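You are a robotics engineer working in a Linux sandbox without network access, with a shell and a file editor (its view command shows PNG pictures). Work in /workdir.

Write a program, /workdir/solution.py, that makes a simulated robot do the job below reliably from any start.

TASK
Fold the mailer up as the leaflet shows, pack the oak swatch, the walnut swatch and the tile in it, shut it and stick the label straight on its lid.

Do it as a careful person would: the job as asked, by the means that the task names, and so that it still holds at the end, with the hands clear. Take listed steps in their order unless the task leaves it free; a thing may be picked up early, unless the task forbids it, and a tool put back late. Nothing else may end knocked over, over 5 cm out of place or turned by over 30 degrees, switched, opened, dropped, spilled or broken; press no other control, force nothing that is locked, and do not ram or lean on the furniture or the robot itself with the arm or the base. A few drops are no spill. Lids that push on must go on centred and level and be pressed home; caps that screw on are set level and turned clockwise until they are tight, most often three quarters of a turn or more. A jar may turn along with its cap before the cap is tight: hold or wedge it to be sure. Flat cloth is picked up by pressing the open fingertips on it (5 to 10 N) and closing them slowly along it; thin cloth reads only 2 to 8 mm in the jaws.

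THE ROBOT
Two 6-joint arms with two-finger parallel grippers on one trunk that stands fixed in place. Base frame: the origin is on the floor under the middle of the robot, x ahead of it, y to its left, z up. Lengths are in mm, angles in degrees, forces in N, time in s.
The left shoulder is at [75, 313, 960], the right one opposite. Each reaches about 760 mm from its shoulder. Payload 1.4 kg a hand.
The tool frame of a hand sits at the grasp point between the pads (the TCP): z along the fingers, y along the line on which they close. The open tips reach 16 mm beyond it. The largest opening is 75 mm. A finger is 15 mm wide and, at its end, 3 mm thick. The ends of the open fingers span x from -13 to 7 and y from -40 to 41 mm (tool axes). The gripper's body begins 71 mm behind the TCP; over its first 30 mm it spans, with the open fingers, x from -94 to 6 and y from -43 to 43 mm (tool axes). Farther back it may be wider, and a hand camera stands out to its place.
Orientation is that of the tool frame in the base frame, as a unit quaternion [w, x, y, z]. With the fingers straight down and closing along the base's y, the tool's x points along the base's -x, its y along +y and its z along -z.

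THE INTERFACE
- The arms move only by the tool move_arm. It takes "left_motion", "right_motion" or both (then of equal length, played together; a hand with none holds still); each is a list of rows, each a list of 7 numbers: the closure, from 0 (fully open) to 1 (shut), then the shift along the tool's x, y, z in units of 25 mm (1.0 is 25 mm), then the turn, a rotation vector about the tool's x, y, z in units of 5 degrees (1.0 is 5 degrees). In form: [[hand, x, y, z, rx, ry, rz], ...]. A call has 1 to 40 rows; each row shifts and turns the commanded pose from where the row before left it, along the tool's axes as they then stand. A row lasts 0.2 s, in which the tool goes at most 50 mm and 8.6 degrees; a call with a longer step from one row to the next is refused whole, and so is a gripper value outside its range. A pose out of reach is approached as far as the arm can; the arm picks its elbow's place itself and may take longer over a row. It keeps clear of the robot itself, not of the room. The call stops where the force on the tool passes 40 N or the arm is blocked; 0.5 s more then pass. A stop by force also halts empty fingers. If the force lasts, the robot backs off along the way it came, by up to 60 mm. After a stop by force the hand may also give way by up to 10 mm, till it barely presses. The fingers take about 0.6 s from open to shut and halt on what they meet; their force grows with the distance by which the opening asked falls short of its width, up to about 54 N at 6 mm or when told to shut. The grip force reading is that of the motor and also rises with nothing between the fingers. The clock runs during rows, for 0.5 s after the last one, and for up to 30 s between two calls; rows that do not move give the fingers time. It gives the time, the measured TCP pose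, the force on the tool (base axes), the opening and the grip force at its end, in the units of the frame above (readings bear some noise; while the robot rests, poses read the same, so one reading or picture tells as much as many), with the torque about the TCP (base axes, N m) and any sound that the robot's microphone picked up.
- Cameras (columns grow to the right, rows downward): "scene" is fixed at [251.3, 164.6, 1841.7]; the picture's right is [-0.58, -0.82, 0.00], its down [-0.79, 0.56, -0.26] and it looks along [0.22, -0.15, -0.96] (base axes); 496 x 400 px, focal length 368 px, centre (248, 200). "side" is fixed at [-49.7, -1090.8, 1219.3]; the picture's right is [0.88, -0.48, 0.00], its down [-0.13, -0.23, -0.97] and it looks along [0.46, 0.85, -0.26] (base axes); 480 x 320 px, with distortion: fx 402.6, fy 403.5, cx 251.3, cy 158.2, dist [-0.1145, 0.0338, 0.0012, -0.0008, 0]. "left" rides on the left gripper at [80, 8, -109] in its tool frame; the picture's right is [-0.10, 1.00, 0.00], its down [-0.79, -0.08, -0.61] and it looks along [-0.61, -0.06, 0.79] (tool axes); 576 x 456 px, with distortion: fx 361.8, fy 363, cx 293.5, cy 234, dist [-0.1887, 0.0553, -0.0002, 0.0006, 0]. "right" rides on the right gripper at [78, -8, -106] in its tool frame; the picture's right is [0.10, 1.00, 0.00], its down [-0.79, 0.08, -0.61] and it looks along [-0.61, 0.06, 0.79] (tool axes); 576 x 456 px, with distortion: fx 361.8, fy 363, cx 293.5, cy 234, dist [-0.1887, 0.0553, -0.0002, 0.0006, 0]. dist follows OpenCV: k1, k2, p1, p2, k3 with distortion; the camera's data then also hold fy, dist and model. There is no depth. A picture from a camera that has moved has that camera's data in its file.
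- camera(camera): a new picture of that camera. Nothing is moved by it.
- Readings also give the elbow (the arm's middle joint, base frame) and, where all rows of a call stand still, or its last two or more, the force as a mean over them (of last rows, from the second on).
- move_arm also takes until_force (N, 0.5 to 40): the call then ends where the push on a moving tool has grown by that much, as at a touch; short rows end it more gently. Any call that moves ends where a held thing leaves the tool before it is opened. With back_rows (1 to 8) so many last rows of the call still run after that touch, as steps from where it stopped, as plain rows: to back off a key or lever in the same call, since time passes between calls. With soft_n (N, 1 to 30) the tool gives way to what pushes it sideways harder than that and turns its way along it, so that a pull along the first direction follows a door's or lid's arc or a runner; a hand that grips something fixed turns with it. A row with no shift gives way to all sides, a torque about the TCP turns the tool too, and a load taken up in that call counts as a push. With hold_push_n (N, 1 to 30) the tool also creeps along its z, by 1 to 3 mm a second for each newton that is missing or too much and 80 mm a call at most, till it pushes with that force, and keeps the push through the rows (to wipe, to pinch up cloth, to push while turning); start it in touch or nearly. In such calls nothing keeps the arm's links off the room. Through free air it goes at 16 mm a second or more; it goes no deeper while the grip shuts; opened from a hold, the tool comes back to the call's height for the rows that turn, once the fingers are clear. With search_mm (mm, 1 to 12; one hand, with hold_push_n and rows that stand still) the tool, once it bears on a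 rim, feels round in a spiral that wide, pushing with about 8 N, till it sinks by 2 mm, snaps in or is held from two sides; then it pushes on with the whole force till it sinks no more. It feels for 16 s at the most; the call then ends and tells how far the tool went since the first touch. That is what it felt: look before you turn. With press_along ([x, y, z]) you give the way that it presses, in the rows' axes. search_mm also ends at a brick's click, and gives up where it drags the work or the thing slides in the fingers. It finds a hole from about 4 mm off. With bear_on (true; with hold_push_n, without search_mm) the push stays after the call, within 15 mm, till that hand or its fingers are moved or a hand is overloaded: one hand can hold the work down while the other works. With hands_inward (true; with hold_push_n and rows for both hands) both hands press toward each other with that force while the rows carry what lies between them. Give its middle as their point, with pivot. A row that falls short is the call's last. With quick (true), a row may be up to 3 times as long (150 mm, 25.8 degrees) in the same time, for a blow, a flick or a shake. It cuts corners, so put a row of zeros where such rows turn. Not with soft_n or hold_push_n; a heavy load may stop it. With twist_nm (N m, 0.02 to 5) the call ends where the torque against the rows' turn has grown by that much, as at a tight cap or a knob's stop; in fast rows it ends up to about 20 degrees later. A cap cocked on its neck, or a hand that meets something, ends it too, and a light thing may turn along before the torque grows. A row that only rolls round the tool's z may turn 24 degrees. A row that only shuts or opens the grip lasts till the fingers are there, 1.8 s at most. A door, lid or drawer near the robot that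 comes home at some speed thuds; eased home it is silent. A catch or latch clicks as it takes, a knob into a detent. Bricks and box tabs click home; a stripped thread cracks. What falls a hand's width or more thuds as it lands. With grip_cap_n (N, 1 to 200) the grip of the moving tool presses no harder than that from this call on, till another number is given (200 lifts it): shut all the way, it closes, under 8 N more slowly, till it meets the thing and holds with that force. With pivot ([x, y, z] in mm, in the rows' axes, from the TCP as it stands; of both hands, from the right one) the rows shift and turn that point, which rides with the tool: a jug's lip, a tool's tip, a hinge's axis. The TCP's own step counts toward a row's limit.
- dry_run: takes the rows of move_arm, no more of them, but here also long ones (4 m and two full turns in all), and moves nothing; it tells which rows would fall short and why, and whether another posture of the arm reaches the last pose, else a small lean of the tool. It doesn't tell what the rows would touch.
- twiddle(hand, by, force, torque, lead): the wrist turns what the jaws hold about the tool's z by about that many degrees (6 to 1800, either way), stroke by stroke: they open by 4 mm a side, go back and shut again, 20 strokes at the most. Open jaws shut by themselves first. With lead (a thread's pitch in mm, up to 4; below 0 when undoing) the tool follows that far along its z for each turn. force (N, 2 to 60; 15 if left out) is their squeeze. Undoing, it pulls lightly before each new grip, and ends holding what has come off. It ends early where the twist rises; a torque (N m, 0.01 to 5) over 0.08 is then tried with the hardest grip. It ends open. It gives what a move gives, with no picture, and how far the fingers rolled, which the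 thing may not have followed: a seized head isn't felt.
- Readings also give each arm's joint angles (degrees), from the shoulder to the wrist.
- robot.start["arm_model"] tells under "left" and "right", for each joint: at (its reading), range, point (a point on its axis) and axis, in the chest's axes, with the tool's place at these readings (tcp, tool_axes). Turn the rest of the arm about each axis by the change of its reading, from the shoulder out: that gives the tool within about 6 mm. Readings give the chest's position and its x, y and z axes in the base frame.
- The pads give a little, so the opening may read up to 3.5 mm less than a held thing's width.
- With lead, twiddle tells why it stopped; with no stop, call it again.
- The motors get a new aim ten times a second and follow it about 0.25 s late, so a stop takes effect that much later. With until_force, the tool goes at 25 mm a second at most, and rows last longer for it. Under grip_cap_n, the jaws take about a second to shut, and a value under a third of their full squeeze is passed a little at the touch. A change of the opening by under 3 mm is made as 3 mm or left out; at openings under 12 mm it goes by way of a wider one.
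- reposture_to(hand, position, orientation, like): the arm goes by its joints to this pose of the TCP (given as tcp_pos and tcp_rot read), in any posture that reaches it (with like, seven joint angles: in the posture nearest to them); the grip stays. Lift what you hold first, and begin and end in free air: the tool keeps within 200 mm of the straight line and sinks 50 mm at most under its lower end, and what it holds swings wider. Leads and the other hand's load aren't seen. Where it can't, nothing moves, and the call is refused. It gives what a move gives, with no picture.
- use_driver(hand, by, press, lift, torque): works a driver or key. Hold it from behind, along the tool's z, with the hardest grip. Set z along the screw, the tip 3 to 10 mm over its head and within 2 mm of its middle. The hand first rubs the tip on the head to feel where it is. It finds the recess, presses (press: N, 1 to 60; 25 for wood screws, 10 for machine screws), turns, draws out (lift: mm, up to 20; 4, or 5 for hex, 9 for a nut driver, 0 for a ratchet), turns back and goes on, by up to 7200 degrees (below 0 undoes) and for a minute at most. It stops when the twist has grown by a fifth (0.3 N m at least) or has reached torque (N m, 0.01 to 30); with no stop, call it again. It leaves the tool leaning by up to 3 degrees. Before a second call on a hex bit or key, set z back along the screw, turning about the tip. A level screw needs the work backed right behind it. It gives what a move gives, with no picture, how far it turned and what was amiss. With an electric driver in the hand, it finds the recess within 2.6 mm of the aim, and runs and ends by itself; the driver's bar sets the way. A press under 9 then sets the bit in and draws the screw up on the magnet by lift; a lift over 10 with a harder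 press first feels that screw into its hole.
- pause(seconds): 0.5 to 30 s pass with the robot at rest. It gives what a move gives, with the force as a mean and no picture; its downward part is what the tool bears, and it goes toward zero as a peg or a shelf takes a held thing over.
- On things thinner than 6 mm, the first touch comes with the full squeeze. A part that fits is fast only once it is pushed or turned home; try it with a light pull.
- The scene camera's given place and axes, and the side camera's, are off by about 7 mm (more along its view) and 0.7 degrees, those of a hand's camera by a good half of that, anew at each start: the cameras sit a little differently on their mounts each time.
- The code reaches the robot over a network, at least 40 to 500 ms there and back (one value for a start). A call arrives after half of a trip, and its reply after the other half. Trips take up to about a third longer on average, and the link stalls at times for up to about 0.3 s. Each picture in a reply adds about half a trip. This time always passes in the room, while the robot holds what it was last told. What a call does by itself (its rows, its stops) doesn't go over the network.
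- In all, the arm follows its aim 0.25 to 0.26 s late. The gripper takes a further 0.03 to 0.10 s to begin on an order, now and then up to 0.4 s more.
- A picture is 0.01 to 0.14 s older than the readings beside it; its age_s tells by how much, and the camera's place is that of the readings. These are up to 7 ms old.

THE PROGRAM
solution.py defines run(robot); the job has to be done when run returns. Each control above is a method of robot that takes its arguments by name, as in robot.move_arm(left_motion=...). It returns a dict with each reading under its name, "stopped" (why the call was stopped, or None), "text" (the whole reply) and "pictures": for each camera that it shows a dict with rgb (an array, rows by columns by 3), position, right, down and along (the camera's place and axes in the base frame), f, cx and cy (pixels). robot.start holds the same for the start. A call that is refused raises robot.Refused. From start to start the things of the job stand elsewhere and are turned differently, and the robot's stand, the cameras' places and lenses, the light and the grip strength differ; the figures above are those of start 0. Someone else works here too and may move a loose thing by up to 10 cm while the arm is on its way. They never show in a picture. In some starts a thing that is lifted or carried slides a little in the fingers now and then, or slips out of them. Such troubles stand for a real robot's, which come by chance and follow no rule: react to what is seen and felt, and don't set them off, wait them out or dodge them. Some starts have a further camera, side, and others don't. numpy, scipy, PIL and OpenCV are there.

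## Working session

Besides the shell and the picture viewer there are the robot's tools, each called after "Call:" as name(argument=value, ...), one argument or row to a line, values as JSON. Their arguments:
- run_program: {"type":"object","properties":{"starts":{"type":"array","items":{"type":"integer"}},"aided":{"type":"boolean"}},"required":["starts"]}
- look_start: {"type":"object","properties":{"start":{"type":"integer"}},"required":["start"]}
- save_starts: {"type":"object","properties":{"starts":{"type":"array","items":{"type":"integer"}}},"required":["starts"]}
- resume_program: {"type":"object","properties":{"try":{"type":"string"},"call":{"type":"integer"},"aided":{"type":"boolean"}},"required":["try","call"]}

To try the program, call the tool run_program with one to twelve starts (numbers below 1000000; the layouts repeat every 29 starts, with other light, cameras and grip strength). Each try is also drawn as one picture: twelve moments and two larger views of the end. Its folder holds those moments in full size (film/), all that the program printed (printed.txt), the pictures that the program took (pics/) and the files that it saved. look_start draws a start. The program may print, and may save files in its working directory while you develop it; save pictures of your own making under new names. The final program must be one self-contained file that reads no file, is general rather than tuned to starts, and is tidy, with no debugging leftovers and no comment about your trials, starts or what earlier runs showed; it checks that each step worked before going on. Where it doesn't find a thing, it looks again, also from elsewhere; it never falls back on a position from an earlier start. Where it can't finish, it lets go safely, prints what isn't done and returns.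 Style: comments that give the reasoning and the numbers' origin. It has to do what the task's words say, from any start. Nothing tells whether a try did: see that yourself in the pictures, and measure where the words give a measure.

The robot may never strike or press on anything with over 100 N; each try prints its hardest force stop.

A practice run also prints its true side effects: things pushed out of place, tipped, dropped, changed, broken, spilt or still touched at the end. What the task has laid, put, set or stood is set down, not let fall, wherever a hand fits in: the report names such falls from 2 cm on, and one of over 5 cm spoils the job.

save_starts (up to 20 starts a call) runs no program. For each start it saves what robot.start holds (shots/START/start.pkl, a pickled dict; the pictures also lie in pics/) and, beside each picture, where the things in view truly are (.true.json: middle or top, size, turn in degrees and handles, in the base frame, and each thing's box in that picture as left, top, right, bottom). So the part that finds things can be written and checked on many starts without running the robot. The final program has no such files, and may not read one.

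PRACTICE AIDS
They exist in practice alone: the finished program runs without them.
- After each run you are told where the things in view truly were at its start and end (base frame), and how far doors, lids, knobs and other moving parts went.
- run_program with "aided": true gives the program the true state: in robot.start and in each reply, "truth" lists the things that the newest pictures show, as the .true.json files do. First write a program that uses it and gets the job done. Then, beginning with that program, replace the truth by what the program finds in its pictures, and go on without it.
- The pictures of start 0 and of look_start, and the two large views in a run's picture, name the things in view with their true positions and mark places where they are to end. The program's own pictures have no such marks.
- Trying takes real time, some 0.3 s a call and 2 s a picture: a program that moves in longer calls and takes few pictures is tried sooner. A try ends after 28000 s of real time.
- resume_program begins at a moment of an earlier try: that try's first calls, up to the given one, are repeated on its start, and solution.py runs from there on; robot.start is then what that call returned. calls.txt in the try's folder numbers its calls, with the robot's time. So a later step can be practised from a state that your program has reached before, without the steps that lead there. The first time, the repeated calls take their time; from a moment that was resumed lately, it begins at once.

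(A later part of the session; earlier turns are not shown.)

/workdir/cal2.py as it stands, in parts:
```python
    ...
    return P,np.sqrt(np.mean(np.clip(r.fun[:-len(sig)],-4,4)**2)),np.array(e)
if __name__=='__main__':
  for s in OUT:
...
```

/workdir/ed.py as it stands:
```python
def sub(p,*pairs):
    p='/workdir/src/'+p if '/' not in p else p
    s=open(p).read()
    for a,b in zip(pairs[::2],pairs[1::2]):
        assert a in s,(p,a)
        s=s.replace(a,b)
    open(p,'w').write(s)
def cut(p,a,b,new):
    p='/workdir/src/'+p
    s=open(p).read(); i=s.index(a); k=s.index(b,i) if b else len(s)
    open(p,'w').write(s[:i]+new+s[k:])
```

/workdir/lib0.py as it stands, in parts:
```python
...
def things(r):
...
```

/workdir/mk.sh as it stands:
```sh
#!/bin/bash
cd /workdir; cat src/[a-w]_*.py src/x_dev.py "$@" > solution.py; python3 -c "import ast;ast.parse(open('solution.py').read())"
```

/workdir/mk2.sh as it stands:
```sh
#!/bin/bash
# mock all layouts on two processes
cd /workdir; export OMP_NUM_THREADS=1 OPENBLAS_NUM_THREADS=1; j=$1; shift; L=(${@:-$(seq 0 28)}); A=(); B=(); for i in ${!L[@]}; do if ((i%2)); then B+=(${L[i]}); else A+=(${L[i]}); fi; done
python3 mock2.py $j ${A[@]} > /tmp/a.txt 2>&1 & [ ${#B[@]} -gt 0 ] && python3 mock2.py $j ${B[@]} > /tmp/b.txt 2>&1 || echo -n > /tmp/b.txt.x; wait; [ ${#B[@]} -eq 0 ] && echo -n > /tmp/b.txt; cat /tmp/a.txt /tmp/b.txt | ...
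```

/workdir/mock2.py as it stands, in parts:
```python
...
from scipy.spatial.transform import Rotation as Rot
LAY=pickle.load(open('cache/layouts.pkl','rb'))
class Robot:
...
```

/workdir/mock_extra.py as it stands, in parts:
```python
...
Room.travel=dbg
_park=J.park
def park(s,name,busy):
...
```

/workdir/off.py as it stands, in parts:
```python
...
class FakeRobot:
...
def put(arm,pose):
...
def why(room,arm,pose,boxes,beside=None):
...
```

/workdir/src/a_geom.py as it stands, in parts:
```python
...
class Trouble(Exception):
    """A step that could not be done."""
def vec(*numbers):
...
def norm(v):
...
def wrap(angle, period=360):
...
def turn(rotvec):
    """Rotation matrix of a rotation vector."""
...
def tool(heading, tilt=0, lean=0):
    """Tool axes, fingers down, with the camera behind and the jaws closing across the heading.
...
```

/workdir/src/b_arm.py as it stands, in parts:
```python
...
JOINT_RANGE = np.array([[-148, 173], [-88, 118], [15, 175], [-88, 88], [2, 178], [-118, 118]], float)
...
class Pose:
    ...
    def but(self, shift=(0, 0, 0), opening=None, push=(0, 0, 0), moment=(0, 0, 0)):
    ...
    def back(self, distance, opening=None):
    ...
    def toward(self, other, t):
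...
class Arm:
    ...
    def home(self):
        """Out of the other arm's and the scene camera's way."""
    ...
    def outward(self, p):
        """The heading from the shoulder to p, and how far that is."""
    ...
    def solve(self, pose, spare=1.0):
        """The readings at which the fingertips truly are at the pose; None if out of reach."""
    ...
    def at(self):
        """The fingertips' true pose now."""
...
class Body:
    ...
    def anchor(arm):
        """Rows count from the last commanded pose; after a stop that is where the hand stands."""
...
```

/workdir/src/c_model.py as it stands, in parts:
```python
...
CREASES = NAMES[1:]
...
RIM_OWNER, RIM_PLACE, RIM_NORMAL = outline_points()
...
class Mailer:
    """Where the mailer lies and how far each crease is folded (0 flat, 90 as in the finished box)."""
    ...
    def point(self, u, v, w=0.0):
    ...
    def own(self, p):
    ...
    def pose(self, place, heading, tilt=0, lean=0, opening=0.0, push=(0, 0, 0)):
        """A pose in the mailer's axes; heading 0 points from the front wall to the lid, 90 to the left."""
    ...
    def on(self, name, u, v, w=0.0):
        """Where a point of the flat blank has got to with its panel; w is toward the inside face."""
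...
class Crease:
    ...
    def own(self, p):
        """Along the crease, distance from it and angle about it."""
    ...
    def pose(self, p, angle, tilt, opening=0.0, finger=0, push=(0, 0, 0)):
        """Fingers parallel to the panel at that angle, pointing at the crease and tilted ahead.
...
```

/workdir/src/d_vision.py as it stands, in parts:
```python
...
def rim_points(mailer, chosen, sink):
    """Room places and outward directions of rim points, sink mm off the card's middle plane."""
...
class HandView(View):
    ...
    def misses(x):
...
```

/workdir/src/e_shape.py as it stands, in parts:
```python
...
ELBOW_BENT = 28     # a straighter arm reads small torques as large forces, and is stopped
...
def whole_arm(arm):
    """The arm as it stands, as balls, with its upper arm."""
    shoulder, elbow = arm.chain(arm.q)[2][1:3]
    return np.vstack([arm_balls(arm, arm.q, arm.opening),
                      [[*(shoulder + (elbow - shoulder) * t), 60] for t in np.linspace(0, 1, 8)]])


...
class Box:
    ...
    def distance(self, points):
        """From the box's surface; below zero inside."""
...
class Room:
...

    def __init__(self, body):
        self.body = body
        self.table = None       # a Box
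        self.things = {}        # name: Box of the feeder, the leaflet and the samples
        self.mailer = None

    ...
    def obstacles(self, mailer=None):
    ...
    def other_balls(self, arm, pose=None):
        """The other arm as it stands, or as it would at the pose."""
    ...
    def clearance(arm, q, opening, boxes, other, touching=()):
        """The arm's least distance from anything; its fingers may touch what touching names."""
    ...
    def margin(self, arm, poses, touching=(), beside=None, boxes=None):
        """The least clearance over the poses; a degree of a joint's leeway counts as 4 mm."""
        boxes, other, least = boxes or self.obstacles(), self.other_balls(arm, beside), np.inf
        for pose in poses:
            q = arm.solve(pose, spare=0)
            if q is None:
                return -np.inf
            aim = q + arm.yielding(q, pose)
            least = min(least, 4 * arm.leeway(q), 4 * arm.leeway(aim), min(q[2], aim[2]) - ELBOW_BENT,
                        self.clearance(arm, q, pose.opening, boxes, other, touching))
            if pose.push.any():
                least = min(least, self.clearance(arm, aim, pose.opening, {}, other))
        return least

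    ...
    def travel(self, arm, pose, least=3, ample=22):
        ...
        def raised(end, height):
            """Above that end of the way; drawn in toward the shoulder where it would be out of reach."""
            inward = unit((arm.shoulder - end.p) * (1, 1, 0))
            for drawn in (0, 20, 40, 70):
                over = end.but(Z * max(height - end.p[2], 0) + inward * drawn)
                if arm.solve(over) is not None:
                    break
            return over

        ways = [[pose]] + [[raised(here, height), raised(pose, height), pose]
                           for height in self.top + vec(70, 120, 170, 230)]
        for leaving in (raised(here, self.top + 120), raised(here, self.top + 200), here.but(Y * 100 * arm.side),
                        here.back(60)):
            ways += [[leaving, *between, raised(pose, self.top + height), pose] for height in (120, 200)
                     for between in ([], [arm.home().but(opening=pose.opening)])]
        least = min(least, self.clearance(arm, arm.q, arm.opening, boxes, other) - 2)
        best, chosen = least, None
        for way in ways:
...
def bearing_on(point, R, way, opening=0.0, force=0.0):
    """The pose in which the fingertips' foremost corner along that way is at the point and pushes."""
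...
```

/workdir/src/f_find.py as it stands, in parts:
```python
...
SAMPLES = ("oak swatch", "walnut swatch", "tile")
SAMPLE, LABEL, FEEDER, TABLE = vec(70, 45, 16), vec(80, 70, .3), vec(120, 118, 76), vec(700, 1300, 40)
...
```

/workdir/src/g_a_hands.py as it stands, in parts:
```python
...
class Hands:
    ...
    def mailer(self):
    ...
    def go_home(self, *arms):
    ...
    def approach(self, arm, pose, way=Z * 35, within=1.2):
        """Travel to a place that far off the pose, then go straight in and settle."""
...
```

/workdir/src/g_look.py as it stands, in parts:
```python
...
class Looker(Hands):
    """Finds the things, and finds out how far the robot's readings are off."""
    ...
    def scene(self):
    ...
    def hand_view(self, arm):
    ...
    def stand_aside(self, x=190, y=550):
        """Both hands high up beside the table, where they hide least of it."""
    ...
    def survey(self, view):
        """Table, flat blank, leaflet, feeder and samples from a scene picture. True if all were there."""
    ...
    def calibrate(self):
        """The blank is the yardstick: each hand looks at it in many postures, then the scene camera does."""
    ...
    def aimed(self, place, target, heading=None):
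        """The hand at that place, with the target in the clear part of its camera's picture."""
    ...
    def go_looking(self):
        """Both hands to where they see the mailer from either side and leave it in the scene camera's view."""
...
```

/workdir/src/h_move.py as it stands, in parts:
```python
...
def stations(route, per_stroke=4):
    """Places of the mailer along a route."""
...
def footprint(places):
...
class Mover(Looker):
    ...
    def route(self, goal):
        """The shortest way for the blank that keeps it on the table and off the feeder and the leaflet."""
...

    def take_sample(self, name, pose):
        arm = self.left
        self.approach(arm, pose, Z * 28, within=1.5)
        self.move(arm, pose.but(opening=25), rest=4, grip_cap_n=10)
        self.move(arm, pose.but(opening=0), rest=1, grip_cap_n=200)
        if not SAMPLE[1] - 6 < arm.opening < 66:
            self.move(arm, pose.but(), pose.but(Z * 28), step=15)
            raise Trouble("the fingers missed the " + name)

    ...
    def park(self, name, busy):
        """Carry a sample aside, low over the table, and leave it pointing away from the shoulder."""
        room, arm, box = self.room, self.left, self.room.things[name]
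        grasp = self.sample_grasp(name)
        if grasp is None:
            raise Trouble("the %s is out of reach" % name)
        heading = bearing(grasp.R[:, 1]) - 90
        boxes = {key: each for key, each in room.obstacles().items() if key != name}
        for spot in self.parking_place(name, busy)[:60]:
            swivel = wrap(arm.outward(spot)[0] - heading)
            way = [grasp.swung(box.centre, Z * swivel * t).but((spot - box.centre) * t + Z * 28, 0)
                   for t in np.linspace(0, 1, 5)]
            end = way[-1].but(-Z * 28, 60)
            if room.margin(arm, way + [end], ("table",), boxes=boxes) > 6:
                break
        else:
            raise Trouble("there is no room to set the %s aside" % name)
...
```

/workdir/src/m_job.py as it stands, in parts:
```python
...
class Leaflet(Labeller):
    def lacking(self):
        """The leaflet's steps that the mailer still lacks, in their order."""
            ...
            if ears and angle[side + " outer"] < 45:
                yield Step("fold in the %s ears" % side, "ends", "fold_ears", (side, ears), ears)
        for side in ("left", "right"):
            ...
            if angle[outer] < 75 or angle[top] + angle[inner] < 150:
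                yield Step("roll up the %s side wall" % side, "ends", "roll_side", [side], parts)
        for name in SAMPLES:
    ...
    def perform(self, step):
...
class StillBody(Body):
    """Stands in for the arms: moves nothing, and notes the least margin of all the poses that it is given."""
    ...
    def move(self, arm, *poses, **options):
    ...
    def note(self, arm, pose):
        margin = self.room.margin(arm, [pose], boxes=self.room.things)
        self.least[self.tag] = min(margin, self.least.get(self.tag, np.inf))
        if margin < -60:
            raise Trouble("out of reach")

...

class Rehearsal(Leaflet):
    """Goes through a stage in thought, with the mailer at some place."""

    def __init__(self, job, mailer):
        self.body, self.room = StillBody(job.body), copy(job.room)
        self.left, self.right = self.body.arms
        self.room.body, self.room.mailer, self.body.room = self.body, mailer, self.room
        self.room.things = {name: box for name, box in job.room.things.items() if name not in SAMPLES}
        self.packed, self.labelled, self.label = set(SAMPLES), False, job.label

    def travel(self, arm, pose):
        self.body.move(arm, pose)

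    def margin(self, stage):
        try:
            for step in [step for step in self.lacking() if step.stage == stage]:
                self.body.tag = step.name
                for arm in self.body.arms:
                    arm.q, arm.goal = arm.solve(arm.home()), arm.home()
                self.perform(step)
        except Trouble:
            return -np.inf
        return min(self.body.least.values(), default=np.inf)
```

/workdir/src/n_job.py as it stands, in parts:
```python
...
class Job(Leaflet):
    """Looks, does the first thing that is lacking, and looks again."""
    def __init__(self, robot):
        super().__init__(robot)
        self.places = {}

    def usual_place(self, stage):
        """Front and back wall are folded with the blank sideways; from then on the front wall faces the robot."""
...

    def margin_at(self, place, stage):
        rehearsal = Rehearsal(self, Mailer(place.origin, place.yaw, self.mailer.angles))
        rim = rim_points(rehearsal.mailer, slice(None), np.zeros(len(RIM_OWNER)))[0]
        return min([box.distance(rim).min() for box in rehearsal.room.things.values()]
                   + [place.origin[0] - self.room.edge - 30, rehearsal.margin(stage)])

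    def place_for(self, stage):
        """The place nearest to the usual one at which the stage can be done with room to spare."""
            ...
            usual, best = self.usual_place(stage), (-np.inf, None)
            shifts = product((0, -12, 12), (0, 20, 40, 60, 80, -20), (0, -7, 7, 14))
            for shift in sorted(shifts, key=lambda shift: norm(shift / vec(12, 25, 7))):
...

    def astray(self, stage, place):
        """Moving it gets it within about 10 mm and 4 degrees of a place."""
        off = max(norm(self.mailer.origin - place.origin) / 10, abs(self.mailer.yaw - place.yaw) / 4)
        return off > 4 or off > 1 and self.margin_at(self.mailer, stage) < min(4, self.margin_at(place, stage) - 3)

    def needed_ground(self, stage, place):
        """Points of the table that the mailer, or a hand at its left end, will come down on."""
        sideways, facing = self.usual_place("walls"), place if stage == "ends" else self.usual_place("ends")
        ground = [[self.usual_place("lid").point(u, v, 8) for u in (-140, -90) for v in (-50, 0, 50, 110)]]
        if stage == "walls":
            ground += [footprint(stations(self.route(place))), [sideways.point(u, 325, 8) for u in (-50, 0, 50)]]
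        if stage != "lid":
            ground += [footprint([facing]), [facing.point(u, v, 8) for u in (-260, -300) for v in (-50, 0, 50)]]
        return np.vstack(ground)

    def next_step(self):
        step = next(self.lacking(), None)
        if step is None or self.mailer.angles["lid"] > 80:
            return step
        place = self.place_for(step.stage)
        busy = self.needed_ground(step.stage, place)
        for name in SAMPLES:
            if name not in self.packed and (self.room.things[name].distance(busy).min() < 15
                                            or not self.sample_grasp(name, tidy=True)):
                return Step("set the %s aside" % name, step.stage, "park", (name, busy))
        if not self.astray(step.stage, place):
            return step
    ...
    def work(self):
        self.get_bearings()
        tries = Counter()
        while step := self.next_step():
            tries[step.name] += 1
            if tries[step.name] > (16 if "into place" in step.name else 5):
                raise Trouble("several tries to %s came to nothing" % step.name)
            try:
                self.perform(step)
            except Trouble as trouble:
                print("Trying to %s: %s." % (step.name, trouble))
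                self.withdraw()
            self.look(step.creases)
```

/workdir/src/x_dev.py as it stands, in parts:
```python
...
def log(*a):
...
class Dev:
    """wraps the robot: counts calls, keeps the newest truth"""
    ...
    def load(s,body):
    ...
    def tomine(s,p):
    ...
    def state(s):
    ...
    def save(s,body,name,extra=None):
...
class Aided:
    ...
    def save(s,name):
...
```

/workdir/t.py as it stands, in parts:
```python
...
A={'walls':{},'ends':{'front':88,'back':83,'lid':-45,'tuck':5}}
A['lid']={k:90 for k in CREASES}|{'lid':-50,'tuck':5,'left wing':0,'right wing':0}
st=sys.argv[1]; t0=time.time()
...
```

```bash
cd /workdir && python3 - <<'E'
from ed import *
cut('e_shape.py','''            for drawn in (0, 20, 40, 70):''','        ways = [[pose]]','''            for drawn in (0, 20, 40, 70):
                over = end.but(Z * max(height - end.p[2], 0) + inward * drawn)
                q = arm.solve(over)
                if q is not None and q[2] > ELBOW_BENT:
                    break
            return over

''')
sub('e_shape.py','''        least = min(least, self.clearance''' + '''(arm, arm.q''','''        # By the joints the tips go along an arc; more stations keep them near the straight lines.
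        ways += [[a.toward(b, t).but(opening=pose.opening) for a, b in zip([here] + way, way) for t in (.3, .6, 1)]
                 for way in ways]
        least = min(least, self.clearance(arm, arm.q''')
sub('h_move.py','''if room.margin(arm, way + [end], ("table",), boxes=boxes) > 6:''','''if min(room.margin(arm, way[1:], boxes=boxes) + 4, room.margin(arm, [end], ("table",), boxes=boxes)) > 6:''',
'''            raise Trouble("the %s is out of reach" % name)
        heading''','''            return self.draw_nearer(name)
        heading''',
'''    def take_sample(''','''    def draw_nearer(self, name):
        """Hook the fingertips behind a sample that can't be gripped where it lies, and draw it toward the shoulder."""
        box, arm = self.room.things[name], self.left
        out, far = arm.outward(box.centre)
        way = turn(Z * out)[:, 0]
        behind = box.centre + way * (np.abs(way @ box.axes) @ box.half + 18) - Z * 3
        for tilt in (30, 38, 46, 54):
            hook = bearing_on(behind, tool(out, tilt), -Z, 24)
            if far > 450 and self.room.margin(arm, [hook, hook.but(Z * 25)], (name, "table")) > 3:
                self.approach(arm, hook, Z * 25, within=2)
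                self.move(arm, hook.but(-way * 85), hook.but(-way * 70 + Z * 30), step=10)
                self.room.things[name] = Box(box.centre - way * 70, SAMPLE, box.axes)
                return
        raise Trouble("the %s is out of reach" % name)

    def take_sample(''')
sub('m_job.py','''side, "ends", "fold_ears"''','''side, "ears", "fold_ears"''','''side, "ends", "roll_side"''','''side, side, "roll_side"''',
'''        margin = self.room.margin(arm, [pose], boxes=self.room.things)
''','''        margin = self.room.margin(arm, [pose], boxes=self.things)
''','''    def __init__(self, body):
        self.left, self.right = self.arms = [copy(arm) for arm in body.arms]
        self.room, self.least, self.heard = None, {}, ""
''','''    def __init__(self, body, room):
        self.left, self.right = self.arms = [copy(arm) for arm in body.arms]
        self.room, self.least, self.heard = room, np.inf, ""
        self.things = {}
''','''        self.least[self.tag] = min(margin, self.least.get(self.tag, np.inf))
        if margin < -60:''','''        self.least = min(margin, self.least)
        if margin < -30:''')
cut('m_job.py','class Rehearsal',None,'''class Rehearsal(Leaflet):
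    """Goes through a stage in thought, with the mailer at some place."""

    def __init__(self, job, place):
        self.room = copy(job.room)
        self.room.mailer = Mailer(place.origin, place.yaw, job.mailer.angles)
        self.room.things = {name: box for name, box in job.room.things.items() if name not in SAMPLES}
        self.room.body = self.body = StillBody(job.body, self.room)
        self.left, self.right = self.body.arms
        self.packed, self.labelled, self.label = set(SAMPLES), False, job.label

    def travel(self, arm, pose):
        self.body.move(arm, pose)

    def margin(self, stage):
        """The least clearance or leeway in it. Feeder and leaflet count as 10 mm larger all round."""
        self.body.things = {name: Box(box.centre, 2 * box.half + 20, box.axes) for name, box in self.room.things.items()}
        rim = rim_points(self.mailer, slice(None), np.zeros(len(RIM_OWNER)))[0]
        self.body.least = min([box.distance(rim).min() for box in self.body.things.values()]
                              + [self.mailer.origin[0] - self.room.edge - 30])
        try:
            for step in [step for step in self.lacking() if step.stage == stage]:
                for arm in self.body.arms:
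                    arm.q, arm.goal = arm.solve(arm.home()), arm.home()
                if step.method == "stick_label":
                    self.body.things = {}
                self.perform(step)
        except Trouble:
            return -np.inf
        return self.body.least
''')
cut('n_job.py','    def margin_at','    def place_for','''    def margin_at(self, place, stage):
        return Rehearsal(self, place).margin(stage)

''')
sub('n_job.py','''(0, -12, 12), (0, 20, 40, 60, 80, -20), (0, -7, 7, 14))''','''(0, -12, 12, 30), (0, 20, 40, 60, 80, -20), (0, -8, 8, 16))''',
'''place if stage == "ends" else self.usual_place("ends")''','''self.usual_place("lid") if stage == "walls" else place''',
'''        off = max(norm(self.mailer.origin - place.origin) / 10, abs(self.mailer.yaw - place.yaw) / 4)
        return off > 4 or''','''        off = max(norm(self.mailer.origin - place.origin) / 10, abs(self.mailer.yaw - place.yaw) / 4)
        return off > 5 or''',
'''        place = self.place_for(step.stage)
''','''        place = self.place_for(step.stage)
        astray = self.astray(step.stage, place)
        place = place if astray else self.mailer
''','if not self.astray(step.stage, place):','if not astray:')
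E
sed -i 's/^_park=J.park/_pf=J.place_for\ndef pf(s,st):\n    new=st not in s.places; p=_pf(s,st)\n    if new: s.warn[st,"%.0f,%.0f,%.0f"%(*p.origin[:2],wrap(p.yaw))]=s.margin_at(p,st) if s.margin_at(p,st)>-99 else -99\n    return p\nJ.place_for=pf\n_park=J.park/' mock_extra.py
time timeout 575 ./mk2.sh 0 2 3 4 11 12 15 17 18 21 25 26 27 28 0
```

```text
Trying to roll up the right side wall: no free way for the right hand.
0 ok park2 slide3 carry1 walls/391,30,0 21; ears/391,15,-89 22; left/391,15,-89 25; right/391,15,-89 25; lid/403,-5,-97 -1
2 ok park4 slide1 carry3 walls/390,30,0 21; set tile aside/l walnut 6; ears/388,35,-81 13; left/388,35,-89 20; right/376,95,-81 -9; roll up right si/r feeder 3; lid/400,15,-97 -1; in tuck flap/l lee 1; stick on label/r lee 0
3 ok park2 slide4 carry1 walls/390,30,0 21; ears/388,15,-89 21; left/388,15,-89 29; right/388,15,-89 33; lid/400,-5,-97 -1
4 ok park5 slide2 carry3 walls/390,30,0 21; set tile aside/l self 5; ears/388,35,-89 21; left/388,15,-89 29; right/400,95,-81 11; lid/400,-5,-97 -1
11 ok park3 slide2 carry2 walls/390,30,0 21; ears/388,15,-97 22; left/388,15,-89 29; right/388,15,-97 22; lid/400,-5,-97 -1
12 ok park0 slide1 carry3 walls/390,30,0 21; ears/388,15,-89 14; left/388,15,-89 29; right/376,55,-97 11; lid/400,-5,-97 -1
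15 ok park4 slide2 carry3 walls/390,30,0 21; set tile aside/l walnut 5; ears/388,15,-89 21; left/388,15,-89 29; right/388,15,-97 22; lid/400,-5,-97 -1
17 ok park2 slide3 carry3 walls/390,30,0 21; lift tuck flap's/l self 5; ears/388,15,-89 21; left/388,15,-89 29; right/376,55,-89 10; lid/400,-5,-97 -1
18 FAIL roll up the right side wall: no free way for the right hand @dbg park3 slide3 carry2 walls/390,30,0 21; ears/376,35,-81 7; left/388,15,-89 13; roll up left sid/l self 6; right/376,95,-97 -2
21 ok park1 slide2 carry1 walls/390,30,0 21; ears/388,15,-89 21; left/388,15,-89 29; right/388,15,-89 33; lid/400,-5,-97 -1
25 ok park3 slide4 carry3 walls/390,30,0 21; ears/376,35,-89 8; left/388,15,-89 26; right/376,95,-73 -3; lid/400,-5,-97 -1
26 ok park3 slide5 carry1 walls/390,30,0 21; set walnut swatc/l self 5; ears/388,15,-89 21; left/388,15,-89 29; right/388,15,-89 31; lid/400,-5,-97 -1
27 ok park4 slide2 carry3 walls/390,30,0 20; ears/388,15,-89 21; left/388,15,-89 29; right/388,75,-81 11; lid/400,-5,-97 -1
28 ok park3 slide3 carry3 walls/390,30,0 21; ears/388,15,-81 7; left/388,15,-89 29; right/376,95,-97 10; lid/400,-5,-97 -1
real	8m59.071s
user	16m35.741s
sys	0m2.122s
```

```bash
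cd /workdir && cat > t2.py <<'E'
from off import *
LAY=pickle.load(open('cache/layouts.pkl','rb'))
def job(n):
    j=Job(FakeRobot()); r=j.room
    d=LAY[n]; T=d['T']; o=vec(-10,0,0); A=turn(Z*T['label']['yaw']); j.label=Box(T['label']['centre']+o,LABEL,A)
    r.table=Box(d['table'][0]+o,*d['table'][1:]); r.things={'leaflet':Box(d['leaflet'][0]+o,*d['leaflet'][1:]),'feeder':Box(j.label.centre+A@(0,48,-37),FEEDER,A)}
    for a in j.body.arms: put(a,a.home())
    return j
AN={'walls':{},'ears':{'front':88,'back':83,'lid':-45,'tuck':5}}
AN['left']=AN['ears']|{k:88 for k in CREASES if 'ear' in k}
AN['right']=AN['left']|{'left '+k:90 for k in('outer','top','inner')}|{'back':90,'front':90}
AN['lid']={k:90 for k in CREASES}|{'lid':-45,'tuck':5,'left wing':0,'right wing':0}
W={}
def note(self,arm,pose):
    m=self.room.margin(arm,[pose],boxes=self.things); f=sys._getframe(2); N=[]
    while f.f_code.co_name!='perform': N.append(f.f_code.co_name); f=f.f_back
    k=N[-1] if N[-1]!='stick_label' else N[-2]
    if m<W.get(k,(np.inf,))[0]:
        q=arm.solve(pose,0); W[k]=(m,arm.name[0]+':'+why(self.room,arm,pose,self.things).split(':')[-1][:3]+'/'+(str(int(np.argmin(np.minimum(q-JOINT_RANGE[:,0],JOINT_RANGE[:,1]-q)))) if q is not None else '')+' '+N[0][:6])
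    self.least=min(m,self.least)
    if m<-30: raise Trouble('x')
StillBody.note=note
if __name__=='__main__':
  j=job(int(sys.argv[1])); st=sys.argv[2]; j.room.mailer=Mailer((0,0,0),0,AN[st])
  for w in eval(sys.argv[3]):
    for x in eval(sys.argv[4]):
      for y in eval(sys.argv[5]):
        W.clear(); m=j.margin_at(Mailer((x,y,740),w),st)
        print(w,x,'%3d'%y,'%4.0f'%m,*['| %s %.0f %s'%(k[-6:],*v) for k,v in W.items()])
E
python3 t2.py 3 lid "(-97,-89)" "(388,400)" "(-5,15)"; python3 t2.py 2 right "(-81,-70,-60)" "(376,400)" "(95,135)";  python3 t2.py 18 right "(-105,-97,-89)" "(376,400)" "(95,135)"
```

```text
-97 388  -5   -1 | se_lid 55 r:55/3 travel | d_wing 10 l:24/2 move | d_tuck 14 l:14/3 move | ut_lid 22 l:22/3 travel | _label 7 r:61/4 move | _label -1 l:41/5 move_b | o_home 89 r:89/3 travel | _label -1 l:68/3 move
-97 388  15 -inf | se_lid 54 r:54/3 travel | d_wing 10 l:24/2 move | d_tuck 0 l:lee/3 move | ut_lid 28 l:28/3 travel | _label 7 r:61/4 move | _label -inf r:X/ move
-97 400  -5   -1 | se_lid 50 r:50/3 travel | d_wing 10 l:lee/3 move | d_tuck 16 l:16/3 move | ut_lid 15 l:15/3 travel | _label 7 r:61/4 move | _label -1 l:41/5 move_b | o_home 89 r:89/3 travel | _label -1 l:68/3 move
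-97 400  15   -1 | se_lid 50 r:50/3 travel | d_wing 8 l:lee/3 move | d_tuck 2 l:lee/3 move | ut_lid 22 l:22/3 travel | _label 7 r:61/4 move | _label -1 l:41/5 move_b | o_home 89 r:89/3 travel | _label -1 l:66/3 move
-89 388  -5   -1 | se_lid 39 r:39/3 travel | d_wing 10 r:24/2 move | d_tuck 20 l:25/3 move | ut_lid 28 l:28/3 travel | _label 9 r:83/4 move | _label -1 l:40/5 move_b | o_home 89 r:89/3 travel | _label -1 l:71/3 move
-89 388  15   -1 | se_lid 38 r:38/3 travel | d_wing 10 l:24/2 move | d_tuck 20 l:25/3 move | ut_lid 33 l:33/3 travel | _label 9 r:83/4 move | _label -1 l:40/5 move_b | o_home 89 r:89/3 travel | _label -1 l:72/3 move
-89 400  -5   -1 | se_lid 33 r:33/3 travel | d_wing 10 r:24/2 move | d_tuck 20 l:25/3 move | ut_lid 22 l:22/3 travel | _label 9 r:83/4 move | _label -1 l:40/5 move_b | o_home 89 r:89/3 travel | _label -1 l:69/3 move
-89 400  15   -1 | se_lid 32 r:32/3 travel | d_wing 10 l:24/2 move | d_tuck 20 l:25/3 move | ut_lid 28 l:28/3 travel | _label 9 r:83/4 move | _label -1 l:40/5 move_b | o_home 89 r:89/3 travel | _label -1 l:69/3 move
-81 376  95   -9 | l_side -9 r:fee/4 move
-81 376 135    4 | l_side 4 r:elb/3 move_b
-81 400  95  -15 | l_side -15 r:fee/4 move
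-81 400 135 -inf | l_side -inf r:X/ travel
-70 376  95 -inf | l_side -40 r:fee/4 move
-70 376 135 -inf | l_side -inf r:X/ travel
-70 400  95 -inf | l_side -32 r:fee/4 move
-70 400 135 -inf | l_side -inf r:X/ travel
-60 376  95  -10 | l_side -10 r:elb/3 move_b
-60 376 135 -inf | l_side -inf r:X/ travel
-60 400  95 -inf | l_side -inf r:X/ travel
-60 400 135 -inf | l_side -inf r:X/ travel
-105 376  95  -12 | l_side -12 r:bea/2 travel
-105 376 135  -12 | l_side -12 r:bea/2 travel
-105 400  95   12 | l_side 12 r:12/2 travel
-105 400 135   12 | l_side 12 r:12/2 travel
-97 376  95   -2 | l_side -2 r:fee/2 move
-97 376 135   17 | l_side 17 r:52/3 roll_s
-97 400  95  -16 | l_side -16 r:fee/2 move
-97 400 135   10 | l_side 10 r:elb/3 move_b
-89 376  95  -30 | l_side -30 r:fee/2 move
-89 376 135    2 | l_side 2 r:fee/2 move
-89 400  95 -inf | l_side -35 r:fee/2 move
-89 400 135  -11 | l_side -11 r:fee/2 move
```

```bash
cd /workdir && python3 - <<'E'
from ed import *
sub('e_shape.py','''        boxes, other, least = boxes or self.obstacles(), self.other_balls(arm, beside), np.inf
''','''        boxes = self.obstacles() if boxes is None else boxes
        other, least = self.other_balls(arm, beside), np.inf
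''')
sub('n_job.py','''(0, -12, 12, 30), (0, 20, 40, 60, 80, -20), (0, -8, 8, 16))''','''(0, -12, 12), range(-20, 121, 20), (0, -8, 8, -16, 16))''',
'        self.places = {}\n','        self.places, self.tries = {}, Counter()\n',
'''        return off > 5 or off > 1 and self.margin_at(self.mailer, stage) < min(4, self.margin_at(place, stage) - 3)''',
'''        if off < .6 + self.tries[stage] / 8:
            return False
        return off > 5 or self.margin_at(self.mailer, stage) < min(4, self.margin_at(place, stage) - 3)''')
cut('n_job.py','    def needed_ground','    def next_step','''    def needed_ground(self, stage, place):
        """Points of the table that the mailer, or a hand at its left end, will come down on."""
        facing = self.usual_place("ears") if stage == "walls" else place
        ground = [[self.usual_place("lid").point(u, v, 8) for u in (-140, -90) for v in (-50, 0, 50, 110)],
                  [facing.point(u, v, 8) for u in (-140, -90) for v in (-50, 0, 50)]]
        if stage == "walls":
            ground += [footprint(stations(self.route(place))), [place.point(u, 325, 8) for u in (-50, 0, 50)]]
        if stage in ("walls", "ears", "left"):
            ground += [footprint([facing]), [facing.point(u, v, 8) for u in (-260, -300) for v in (-50, 0, 50)]]
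        return np.vstack(ground)

''')
cut('n_job.py','''        tries = Counter()''',None,'''        while step := self.next_step():
            self.tries[step.name] += 1
            self.tries[step.stage] += "into place" in step.name
            if self.tries[step.stage] > 18 or self.tries[step.name] > 5 and "into place" not in step.name:
                raise Trouble("several tries to %s came to nothing" % step.name)
            try:
                self.perform(step)
            except Trouble as trouble:
                print("Trying to %s: %s." % (step.name, trouble))
                self.withdraw()
            self.look(step.creases)
''')
E
cat > e36.py <<'E'
class J(Aided,Job):
    def picture(s,camera):
        s.last=Looker.picture(s,camera); return s.last
    def get_bearings(j):
        d=j.robot; room=j.room; L,R=j.body.arms
        j.stand_aside(); log('survey',j.survey(j.scene()))
        m=d.things['mailer']; j.calibrate(); log('misses',j.misses.max(),'scene',j.scene_error)
        j.stand_aside(); log('survey',j.survey(j.scene()))
        d.c=dict(true=(vec(*m['centre'][:2],740),m['yaw']),mine=(j.mailer.origin,m['yaw']+wrap(j.mailer.yaw-m['yaw'])))
        log('== frame',d.c['mine'][0]-d.c['true'][0],round(d.c['mine'][1]-d.c['true'][1],1),'edge %.0f'%room.edge)
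        j.hook(); j.go_home(L,R); j.tag='start'; j.look([])
    def perform(s,step):
        s.tag=step.method; log('>> #%d'%s.robot.n,step.name,step.arguments[0].origin if step.method in('carry','slide_once') else ''); Job.perform(s,step)
    def withdraw(s):
        log('!! trouble',s.tag,sys.exc_info()[1])
        for a in s.body.arms: s.body.anchor(a); s.body.move(a,a.at().but(opening=75)); s.body.move(a,a.at().back(50))
    def look(s,creases):
        d=s.robot; M=s.mailer; L,R=s.body.arms; V=[]
        def take(cam):
            v=s.scene() if cam=='scene' else s.hand_view(getattr(s,cam))
            V.append(dict(cam=cam,data=s.last,eye=v.eye,axes=v.axes,hidden=np.packbits(v.hidden)))
        s.go_looking(); take('scene'); take('left'); take('right'); mid=M.point(0,15,30)
        if s.tag not in('park','slide_once','start'):
          for a in (L,R):
            P=s.aimed(mid+(-45,95*a.side,215),mid,-25*a.side); back=a.goal
            try: s.room.travel(a,P); take(a.name); s.room.travel(a,back)
            except Trouble as e: log('!! no near view',e)
        T=s.room.mailer=d.mailer()
        pickle.dump(dict(tag=s.tag,creases=list(creases),views=V,true=(T.origin,T.yaw,T.angles),guess=(M.origin,M.yaw,M.angles),fixed={k:(b.centre,2*b.half,b.axes) for k,b in (s.room.things|{'table':s.room.table}).items()},raw=d.things,c=d.c,things={k:(d.tomine(x['centre']),x.get('yaw',0)+d.c['mine'][1]-d.c['true'][1]) for k,x in d.things.items() if k in SAMPLES+('label',)}),open('look_%03d_%s.pkl'%(d.n,s.tag),'wb'))
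        s.packed=set()
        for k in SAMPLES:
            x=d.things[k]; s.room.things[k]=Box(d.tomine(x['centre']),SAMPLE,turn(Z*(x['yaw']+d.c['mine'][1]-d.c['true'][1])))
            if np.all(np.abs(s.mailer.own(s.room.things[k].centre))<(93,56,60)): del s.room.things[k]; s.packed.add(k)
        log('look',s.tag,d.state(),'off',M.own(T.origin)[:2],round(wrap(T.yaw-M.yaw),1)); s.save(s.tag+str(d.n))
def run(robot):
    j=J(Dev(robot)); d=j.robot
    try: j.work()
    except Trouble as e: log('!! FAILED',e)
    for k in SAMPLES+('label',): log("==",k,j.mailer.own(d.tomine(d.things[k]['centre'])),wrap(d.things[k]['yaw']-d.things['mailer']['yaw']),d.things[k].get('tilt'))
E
./mk.sh e36.py; timeout 500 ./mk2.sh 0 2 18 0 25
```

```text
0 ok park2 slide3 carry1 walls/391,30,0 21; ears/391,15,-89 22; left/391,15,-89 25; right/391,15,-89 25; lid/391,15,-89 10
2 ok park3 slide1 carry3 walls/390,30,0 21; set tile aside/l walnut 6; ears/388,35,-81 13; left/388,35,-89 20; right/376,135,-81 4; lid/400,35,-89 7; stick on label/r self 7
18 ok park2 slide3 carry3 walls/390,30,0 21; ears/376,35,-81 7; left/388,15,-89 13; roll up left sid/l self 6; right/400,95,-105 12; lid/388,15,-89 10
25 ok park2 slide4 carry3 walls/390,30,0 21; ears/376,35,-89 8; left/388,15,-89 26; right/400,95,-105 12; lid/388,15,-89 10
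```

Call:
run_program(
  starts=[0,1,4,19],
  aided=true,
)

```text
start 0: the program ran to its end; ended at 676 s after 389 calls; force stops 1, the hardest at 40 N; side effects: fs box right inner is still touched; picture: runs/064_start0/film.png
truly, at the start (base frame, mm): mailer middle [438.0, -3.0, 741.0], turned -88.0 degrees; oak swatch middle [640.0, 194.0, 748.0], turned 129.0 degrees; mailer inside top [442.0, -2.0, 743.0], turned -88.0 degrees; walnut swatch middle [683.0, 360.0, 748.0], turned 10.0 degrees; tile middle [446.0, 298.0, 748.0], turned 61.0 degrees; label middle [642.0, -330.0, 815.0], turned -105.0 degrees; mailer front wall middle [350.0, -5.0, 741.0], turned to -0.0 degrees (shut 90.0, open 0.0); mailer right front ear middle [355.0, -120.0, 741.0], turned to -0.0 degrees (shut 90.0, open 0.0); mailer left front ear middle [348.0, 110.0, 741.0], turned to -0.0 degrees (shut 90.0, open 0.0); mailer right outer wall middle [442.0, -127.0, 741.0], turned to -0.0 degrees (shut 90.0, open 0.0); mailer right wall top middle [443.0, -162.0, 741.0], turned to 0.0 degrees (shut 90.0, open 0.0); mailer right inner wall middle [444.0, -197.0, 741.0], turned to 0.0 degrees (shut 90.0, open 0.0); mailer left outer wall middle [434.0, 122.0, 741.0], turned to -0.0 degrees (shut 90.0, open 0.0); mailer back wall middle [526.0, 0.0, 741.0], turned to -0.0 degrees (shut 90.0, open 0.0); mailer right back ear middle [528.0, -115.0, 741.0], turned to 0.0 degrees (shut 90.0, open 0.0); mailer left wall top middle [433.0, 157.0, 741.0], turned to 0.0 degrees (shut 90.0, open 0.0)
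truly, at the end (base frame, mm): mailer middle [394.0, 18.0, 742.0], turned -85.0 degrees; oak swatch middle [593.0, 391.0, 748.0], turned -170.0 degrees; mailer inside top [398.0, 18.0, 743.0], turned -85.0 degrees; walnut swatch middle [683.0, 360.0, 748.0], turned 10.0 degrees; tile middle [503.0, 421.0, 748.0], turned 15.0 degrees; label middle [642.0, -330.0, 815.0], turned -105.0 degrees; mailer right inner wall middle [413.0, -176.0, 741.0], turned to 0.5 degrees (shut 90.0, open 0.0); mailer right wall top middle [409.0, -142.0, 741.0], turned to 0.1 degrees (shut 90.0, open 0.0); mailer right outer wall middle [406.0, -107.0, 742.0], turned to -0.8 degrees (shut 90.0, open 0.0); mailer right front ear middle [369.0, -76.0, 774.0], turned to 87.9 degrees (shut 90.0, open 0.0); mailer right back ear middle [442.0, -69.0, 777.0], turned to 87.9 degrees (shut 90.0, open 0.0); mailer right lid wing middle [523.0, -76.0, 829.0], turned to -1.3 degrees (shut 90.0, open 0.0); mailer back wall middle [458.0, 24.0, 773.0], turned to 76.7 degrees (shut 90.0, open 0.0); mailer front wall middle [336.0, 12.0, 773.0], turned to 85.9 degrees (shut 90.0, open 0.0); mailer left front ear middle [352.0, 105.0, 773.0], turned to 88.2 degrees (shut 90.0, open 0.0); mailer left lid wing middle [503.0, 134.0, 829.0], turned to 0.3 degrees (shut 90.0, open 0.0)
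truly, parts that move: mailer front wall turns from 90 (shut) to 0 (open) degrees: -0 at the start, -0 to 144.6 on the way, 85.9 at the end; mailer right front ear turns from 90 (shut) to 0 (open) degrees: -0 at the start, -22.3 to 148 on the way, 87.9 at the end; mailer left front ear turns from 90 (shut) to 0 (open) degrees: -0 at the start, -22.3 to 148.4 on the way, 88.2 at the end; mailer right outer wall turns from 90 (shut) to 0 (open) degrees: -0 at the start, -2.6 to 1.6 on the way, -0.8 at the end; mailer right wall top turns from 90 (shut) to 0 (open) degrees: 0 at the start, -0.1 to 0.8 on the way, 0.1 at the end; mailer right inner wall turns from 90 (shut) to 0 (open) degrees: 0 at the start, -0.1 to 1.2 on the way, 0.5 at the end; mailer left outer wall turns from 90 (shut) to 0 (open) degrees: -0 at the start, -6.1 to 0.8 on the way, 0.6 at the end; mailer back wall turns from 90 (shut) to 0 (open) degrees: -0 at the start, -0.1 to 144.5 on the way, 76.7 at the end
Trying to fold in the left ears: the left hand met something on its way.

start 1: the program ran to its end; ended at 718 s after 368 calls; force stops 0; side effects: none; picture: runs/064_start1/film.png
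truly, at the start (base frame, mm): mailer middle [424.0, -99.0, 741.0], turned -68.0 degrees; oak swatch middle [461.0, 358.0, 748.0], turned -6.0 degrees; mailer inside top [427.0, -98.0, 743.0], turned -68.0 degrees; walnut swatch middle [573.0, 182.0, 748.0], turned -166.0 degrees; tile middle [471.0, 241.0, 748.0], turned 11.0 degrees; label middle [449.0, -402.0, 815.0], turned -83.0 degrees; mailer left inner wall middle [350.0, 80.0, 741.0], turned to 0.0 degrees (shut 90.0, open 0.0); mailer left wall top middle [363.0, 49.0, 741.0], turned to 0.0 degrees (shut 90.0, open 0.0); mailer front wall middle [343.0, -133.0, 741.0], turned to 0.0 degrees (shut 90.0, open 0.0); mailer left outer wall middle [376.0, 16.0, 741.0], turned to -0.0 degrees (shut 90.0, open 0.0); mailer left back ear middle [460.0, 40.0, 741.0], turned to 0.0 degrees (shut 90.0, open 0.0); mailer left front ear middle [300.0, -26.0, 741.0], turned to -0.0 degrees (shut 90.0, open 0.0); mailer right front ear middle [387.0, -238.0, 741.0], turned to -0.0 degrees (shut 90.0, open 0.0); mailer left lid wing middle [545.0, 65.0, 741.0], turned to 0.0 degrees (shut 90.0, open 0.0); mailer right outer wall middle [471.0, -215.0, 741.0], turned to -0.0 degrees (shut 90.0, open 0.0); mailer right wall top middle [485.0, -247.0, 741.0], turned to 0.0 degrees (shut 90.0, open 0.0)
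truly, at the end (base frame, mm): mailer middle [411.0, 20.0, 741.0], turned -11.0 degrees; oak swatch middle [603.0, 290.0, 748.0], turned -1.0 degrees; mailer inside top [412.0, 24.0, 743.0], turned -11.0 degrees; walnut swatch middle [614.0, 378.0, 748.0], turned -172.0 degrees; tile middle [484.0, 411.0, 748.0], turned 15.0 degrees; label middle [449.0, -402.0, 815.0], turned -83.0 degrees; mailer left lid wing middle [340.0, 211.0, 742.0], turned to 0.5 degrees (shut 90.0, open 0.0); mailer tuck flap middle [458.0, 272.0, 742.0], turned to 0.6 degrees (shut 90.0, open 0.0); mailer lid middle [443.0, 191.0, 742.0], turned to -0.1 degrees (shut 90.0, open 0.0); mailer left back ear middle [314.0, 126.0, 742.0], turned to 0.4 degrees (shut 90.0, open 0.0); label feeder middle [496.0, -396.0, 777.0], turned -83.0 degrees; mailer back wall middle [427.0, 106.0, 742.0], turned to 0.0 degrees (shut 90.0, open 0.0); mailer front wall middle [396.0, -61.0, 760.0], turned to 35.6 degrees (shut 90.0, open 0.0); mailer left front ear middle [283.0, -39.0, 759.0], turned to 0.8 degrees (shut 90.0, open 0.0); mailer left outer wall middle [288.0, 43.0, 742.0], turned to 0.1 degrees (shut 90.0, open 0.0); mailer right lid wing middle [547.0, 172.0, 742.0], turned to 0.5 degrees (shut 90.0, open 0.0)
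truly, parts that move: mailer left inner wall turns from 90 (shut) to 0 (open) degrees: 0 at the start, -0.1 to 0 on the way, -0.1 at the end; mailer left wall top turns from 90 (shut) to 0 (open) degrees: 0 at the start, -0.1 to 0 on the way, -0.1 at the end; mailer front wall turns from 90 (shut) to 0 (open) degrees: 0 at the start, 0 to 64.2 on the way, 35.6 at the end; mailer left outer wall turns from 90 (shut) to 0 (open) degrees: -0 at the start, -0 to 0.2 on the way, 0.1 at the end; mailer left back ear turns from 90 (shut) to 0 (open) degrees: 0 at the start, -0.2 to 0.5 on the way, 0.4 at the end; mailer left front ear turns from 90 (shut) to 0 (open) degrees: -0 at the start, -0 to 1 on the way, 0.8 at the end; mailer right front ear turns from 90 (shut) to 0 (open) degrees: -0 at the start, -0 to 0.3 on the way, 0.2 at the end; mailer left lid wing turns from 90 (shut) to 0 (open) degrees: 0 at the start, 0 to 0.6 on the way, 0.5 at the end
Trying to set the oak swatch aside: the fingers missed the oak swatch.

start 4: the program ran to its end; ended at 677 s after 375 calls; force stops 2, the hardest at 43 N; side effects: none; picture: runs/064_start4/film.png
truly, at the start (base frame, mm): mailer middle [488.0, -71.0, 741.0], turned 48.0 degrees; oak swatch middle [540.0, 180.0, 748.0], turned -146.0 degrees; mailer inside top [485.0, -68.0, 743.0], turned 48.0 degrees; walnut swatch middle [460.0, 264.0, 748.0], turned 175.0 degrees; tile middle [311.0, 367.0, 748.0], turned 3.0 degrees; label middle [301.0, -338.0, 815.0], turned -86.0 degrees; label feeder middle [349.0, -335.0, 777.0], turned -86.0 degrees; mailer left inner wall middle [359.0, -216.0, 741.0], turned to 0.0 degrees (shut 90.0, open 0.0); mailer left wall top middle [382.0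, -190.0, 741.0], turned to 0.0 degrees (shut 90.0, open 0.0); mailer left front ear middle [476.0, -214.0, 741.0], turned to -0.0 degrees (shut 90.0, open 0.0); mailer left outer wall middle [405.0, -164.0, 741.0], turned to -0.0 degrees (shut 90.0, open 0.0); mailer left back ear middle [347.0, -99.0, 741.0], turned to 0.0 degrees (shut 90.0, open 0.0)
truly, at the end (base frame, mm): mailer middle [398.0, 68.0, 741.0], turned 4.0 degrees; oak swatch middle [595.0, 259.0, 748.0], turned 175.0 degrees; mailer inside top [398.0, 72.0, 743.0], turned 4.0 degrees; walnut swatch middle [547.0, 348.0, 748.0], turned -175.0 degrees; tile middle [332.0, 440.0, 748.0], turned 4.0 degrees; label middle [301.0, -338.0, 815.0], turned -86.0 degrees; label feeder middle [349.0, -335.0, 777.0], turned -86.0 degrees; mailer lid middle [387.0, 242.0, 741.0], turned to 0.0 degrees (shut 90.0, open 0.0); mailer left lid wing middle [282.0, 236.0, 742.0], turned to 0.7 degrees (shut 90.0, open 0.0); mailer tuck flap middle [382.0, 325.0, 742.0], turned to 0.4 degrees (shut 90.0, open 0.0); mailer back wall middle [393.0, 156.0, 741.0], turned to -0.0 degrees (shut 90.0, open 0.0); mailer left back ear middle [278.0, 147.0, 742.0], turned to 0.4 degrees (shut 90.0, open 0.0); mailer right lid wing middle [492.0, 249.0, 742.0], turned to 0.1 degrees (shut 90.0, open 0.0); mailer right back ear middle [507.0, 162.0, 742.0], turned to 0.5 degrees (shut 90.0, open 0.0); mailer left outer wall middle [273.0, 60.0, 742.0], turned to 0.0 degrees (shut 90.0, open 0.0); mailer left front ear middle [288.0, -11.0, 767.0], turned to 0.3 degrees (shut 90.0, open 0.0)
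truly, parts that move: mailer left inner wall turns from 90 (shut) to 0 (open) degrees: 0 at the start, 0 to 0 on the way, 0 at the end; mailer left wall top turns from 90 (shut) to 0 (open) degrees: 0 at the start, -0.1 to 0 on the way, -0 at the end; mailer left front ear turns from 90 (shut) to 0 (open) degrees: -0 at the start, -0 to 0.3 on the way, 0.3 at the end; mailer left outer wall turns from 90 (shut) to 0 (open) degrees: -0 at the start, -0 to 0.2 on the way, 0 at the end; mailer left back ear turns from 90 (shut) to 0 (open) degrees: 0 at the start, 0 to 0.6 on the way, 0.4 at the end; mailer tuck flap turns from 90 (shut) to 0 (open) degrees: -0 at the start, -0 to 0.5 on the way, 0.4 at the end; mailer right lid wing turns from 90 (shut) to 0 (open) degrees: 0 at the start, 0 to 0.4 on the way, 0.1 at the end; mailer lid turns from 90 (shut) to 0 (open) degrees: -0 at the start, -0.1 to 0.2 on the way, 0 at the end
Trying to set the tile aside: the fingers missed the tile.
Trying to fold up the front wall: the right hand was stopped: stopped in row 21 (right hand): the held thing left the tool; the commanded pose is now the measured one.
Trying to fold up the front wall: the right hand was stopped: stopped in row 20 (right hand): the held thing left the tool; the commanded pose is now the measured one.
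Trying to fold up the front wall: the right hand was stopped: stopped in row 21 (right hand): the held thing left the tool; the commanded pose is now the measured one.

start 19: the program ran to its end; ended at 1224 s after 677 calls; force stops 5, the hardest at 41 N; side effects: none; picture: runs/064_start19/film.png
truly, at the start (base frame, mm): mailer middle [522.0, -180.0, 741.0], turned 116.0 degrees; oak swatch middle [438.0, 378.0, 748.0], turned 52.0 degrees; mailer inside top [518.0, -182.0, 743.0], turned 116.0 degrees; walnut swatch middle [510.0, 253.0, 748.0], turned 30.0 degrees; tile middle [693.0, 138.0, 748.0], turned 113.0 degrees; label middle [461.0, -503.0, 815.0], turned -106.0 degrees; mailer right lid wing middle [318.0, -163.0, 741.0], turned to 0.0 degrees (shut 90.0, open 0.0); mailer lid middle [365.0, -257.0, 741.0], turned to -0.0 degrees (shut 90.0, open 0.0); mailer tuck flap middle [291.0, -294.0, 741.0], turned to -0.0 degrees (shut 90.0, open 0.0); mailer right back ear middle [393.0, -115.0, 741.0], turned to 0.0 degrees (shut 90.0, open 0.0); mailer back wall middle [442.0, -219.0, 741.0], turned to -0.0 degrees (shut 90.0, open 0.0); mailer right outer wall middle [466.0, -68.0, 741.0], turned to -0.0 degrees (shut 90.0, open 0.0); mailer left lid wing middle [412.0, -352.0, 741.0], turned to 0.0 degrees (shut 90.0, open 0.0); mailer right wall top middle [451.0, -37.0, 741.0], turned to 0.0 degrees (shut 90.0, open 0.0); mailer right inner wall middle [435.0, -6.0, 741.0], turned to 0.0 degrees (shut 90.0, open 0.0); mailer left back ear middle [495.0, -321.0, 741.0], turned to 0.0 degrees (shut 90.0, open 0.0)
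truly, at the end (base frame, mm): mailer middle [400.0, 19.0, 741.0], turned -88.0 degrees; oak swatch middle [433.0, 418.0, 748.0], turned 17.0 degrees; mailer inside top [404.0, 19.0, 743.0], turned -88.0 degrees; walnut swatch middle [564.0, 313.0, 748.0], turned 1.0 degrees; tile middle [639.0, 252.0, 748.0], turned 173.0 degrees; label middle [461.0, -503.0, 815.0], turned -106.0 degrees; mailer left inner wall middle [395.0, 161.0, 791.0], turned to 65.9 degrees (shut 90.0, open 0.0); mailer left wall top middle [395.0, 175.0, 762.0], turned to 39.3 degrees (shut 90.0, open 0.0); mailer left front ear middle [363.0, 108.0, 774.0], turned to 88.2 degrees (shut 90.0, open 0.0); mailer right inner wall middle [407.0, -175.0, 742.0], turned to 0.2 degrees (shut 90.0, open 0.0); mailer left outer wall middle [396.0, 143.0, 750.0], turned to 15.8 degrees (shut 90.0, open 0.0); mailer left back ear middle [438.0, 111.0, 778.0], turned to 87.7 degrees (shut 90.0, open 0.0); mailer left lid wing middle [520.0, 129.0, 827.0], turned to -0.6 degrees (shut 90.0, open 0.0); mailer right wall top middle [406.0, -141.0, 742.0], turned to -0.3 degrees (shut 90.0, open 0.0); mailer right front ear middle [369.0, -73.0, 774.0], turned to 88.6 degrees (shut 90.0, open 0.0); mailer right outer wall middle [405.0, -106.0, 742.0], turned to 0.3 degrees (shut 90.0, open 0.0)
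truly, parts that move: mailer right lid wing turns from 90 (shut) to 0 (open) degrees: 0 at the start, -1.8 to 0.2 on the way, -1.1 at the end; mailer lid turns from 90 (shut) to 0 (open) degrees: -0 at the start, -86.3 to 10.7 on the way, -46.1 at the end; mailer tuck flap turns from 90 (shut) to 0 (open) degrees: -0 at the start, -0 to 45.1 on the way, 9.7 at the end; mailer right back ear turns from 90 (shut) to 0 (open) degrees: 0 at the start, -12.9 to 146.7 on the way, 87.1 at the end; mailer back wall turns from 90 (shut) to 0 (open) degrees: -0 at the start, -0.1 to 147.1 on the way, 73.4 at the end; mailer right outer wall turns from 90 (shut) to 0 (open) degrees: -0 at the start, -7.8 to 5.5 on the way, 0.3 at the end; mailer left lid wing turns from 90 (shut) to 0 (open) degrees: 0 at the start, -1.5 to 0.3 on the way, -0.6 at the end; mailer right wall top turns from 90 (shut) to 0 (open) degrees: 0 at the start, -0.4 to 2.2 on the way, -0.3 at the end
Trying to roll up the left side wall: the left hand was stopped: stopped in row 1 (left hand): the force on the tool passed its limit at 41 N (the readings are from after the stop); the commanded pose is now the measured one.
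Trying to roll up the left side wall: the left hand was stopped: stopped in row 3 (left hand): the force on the tool passed its limit at 40 N (the readings are from after the stop); the commanded pose is now the measured one.
Trying to roll up the left side wall: the left hand was stopped: stopped in row 2 (left hand): the force on the tool passed its limit at 40 N (the readings are from after the stop); the commanded pose is now the measured one.
Trying to roll up the left side wall: the left hand was stopped: stopped in row 1 (left hand): the force on the tool passed its limit at 40 N (the readings are from after the stop); the commanded pose is now the measured one.
```

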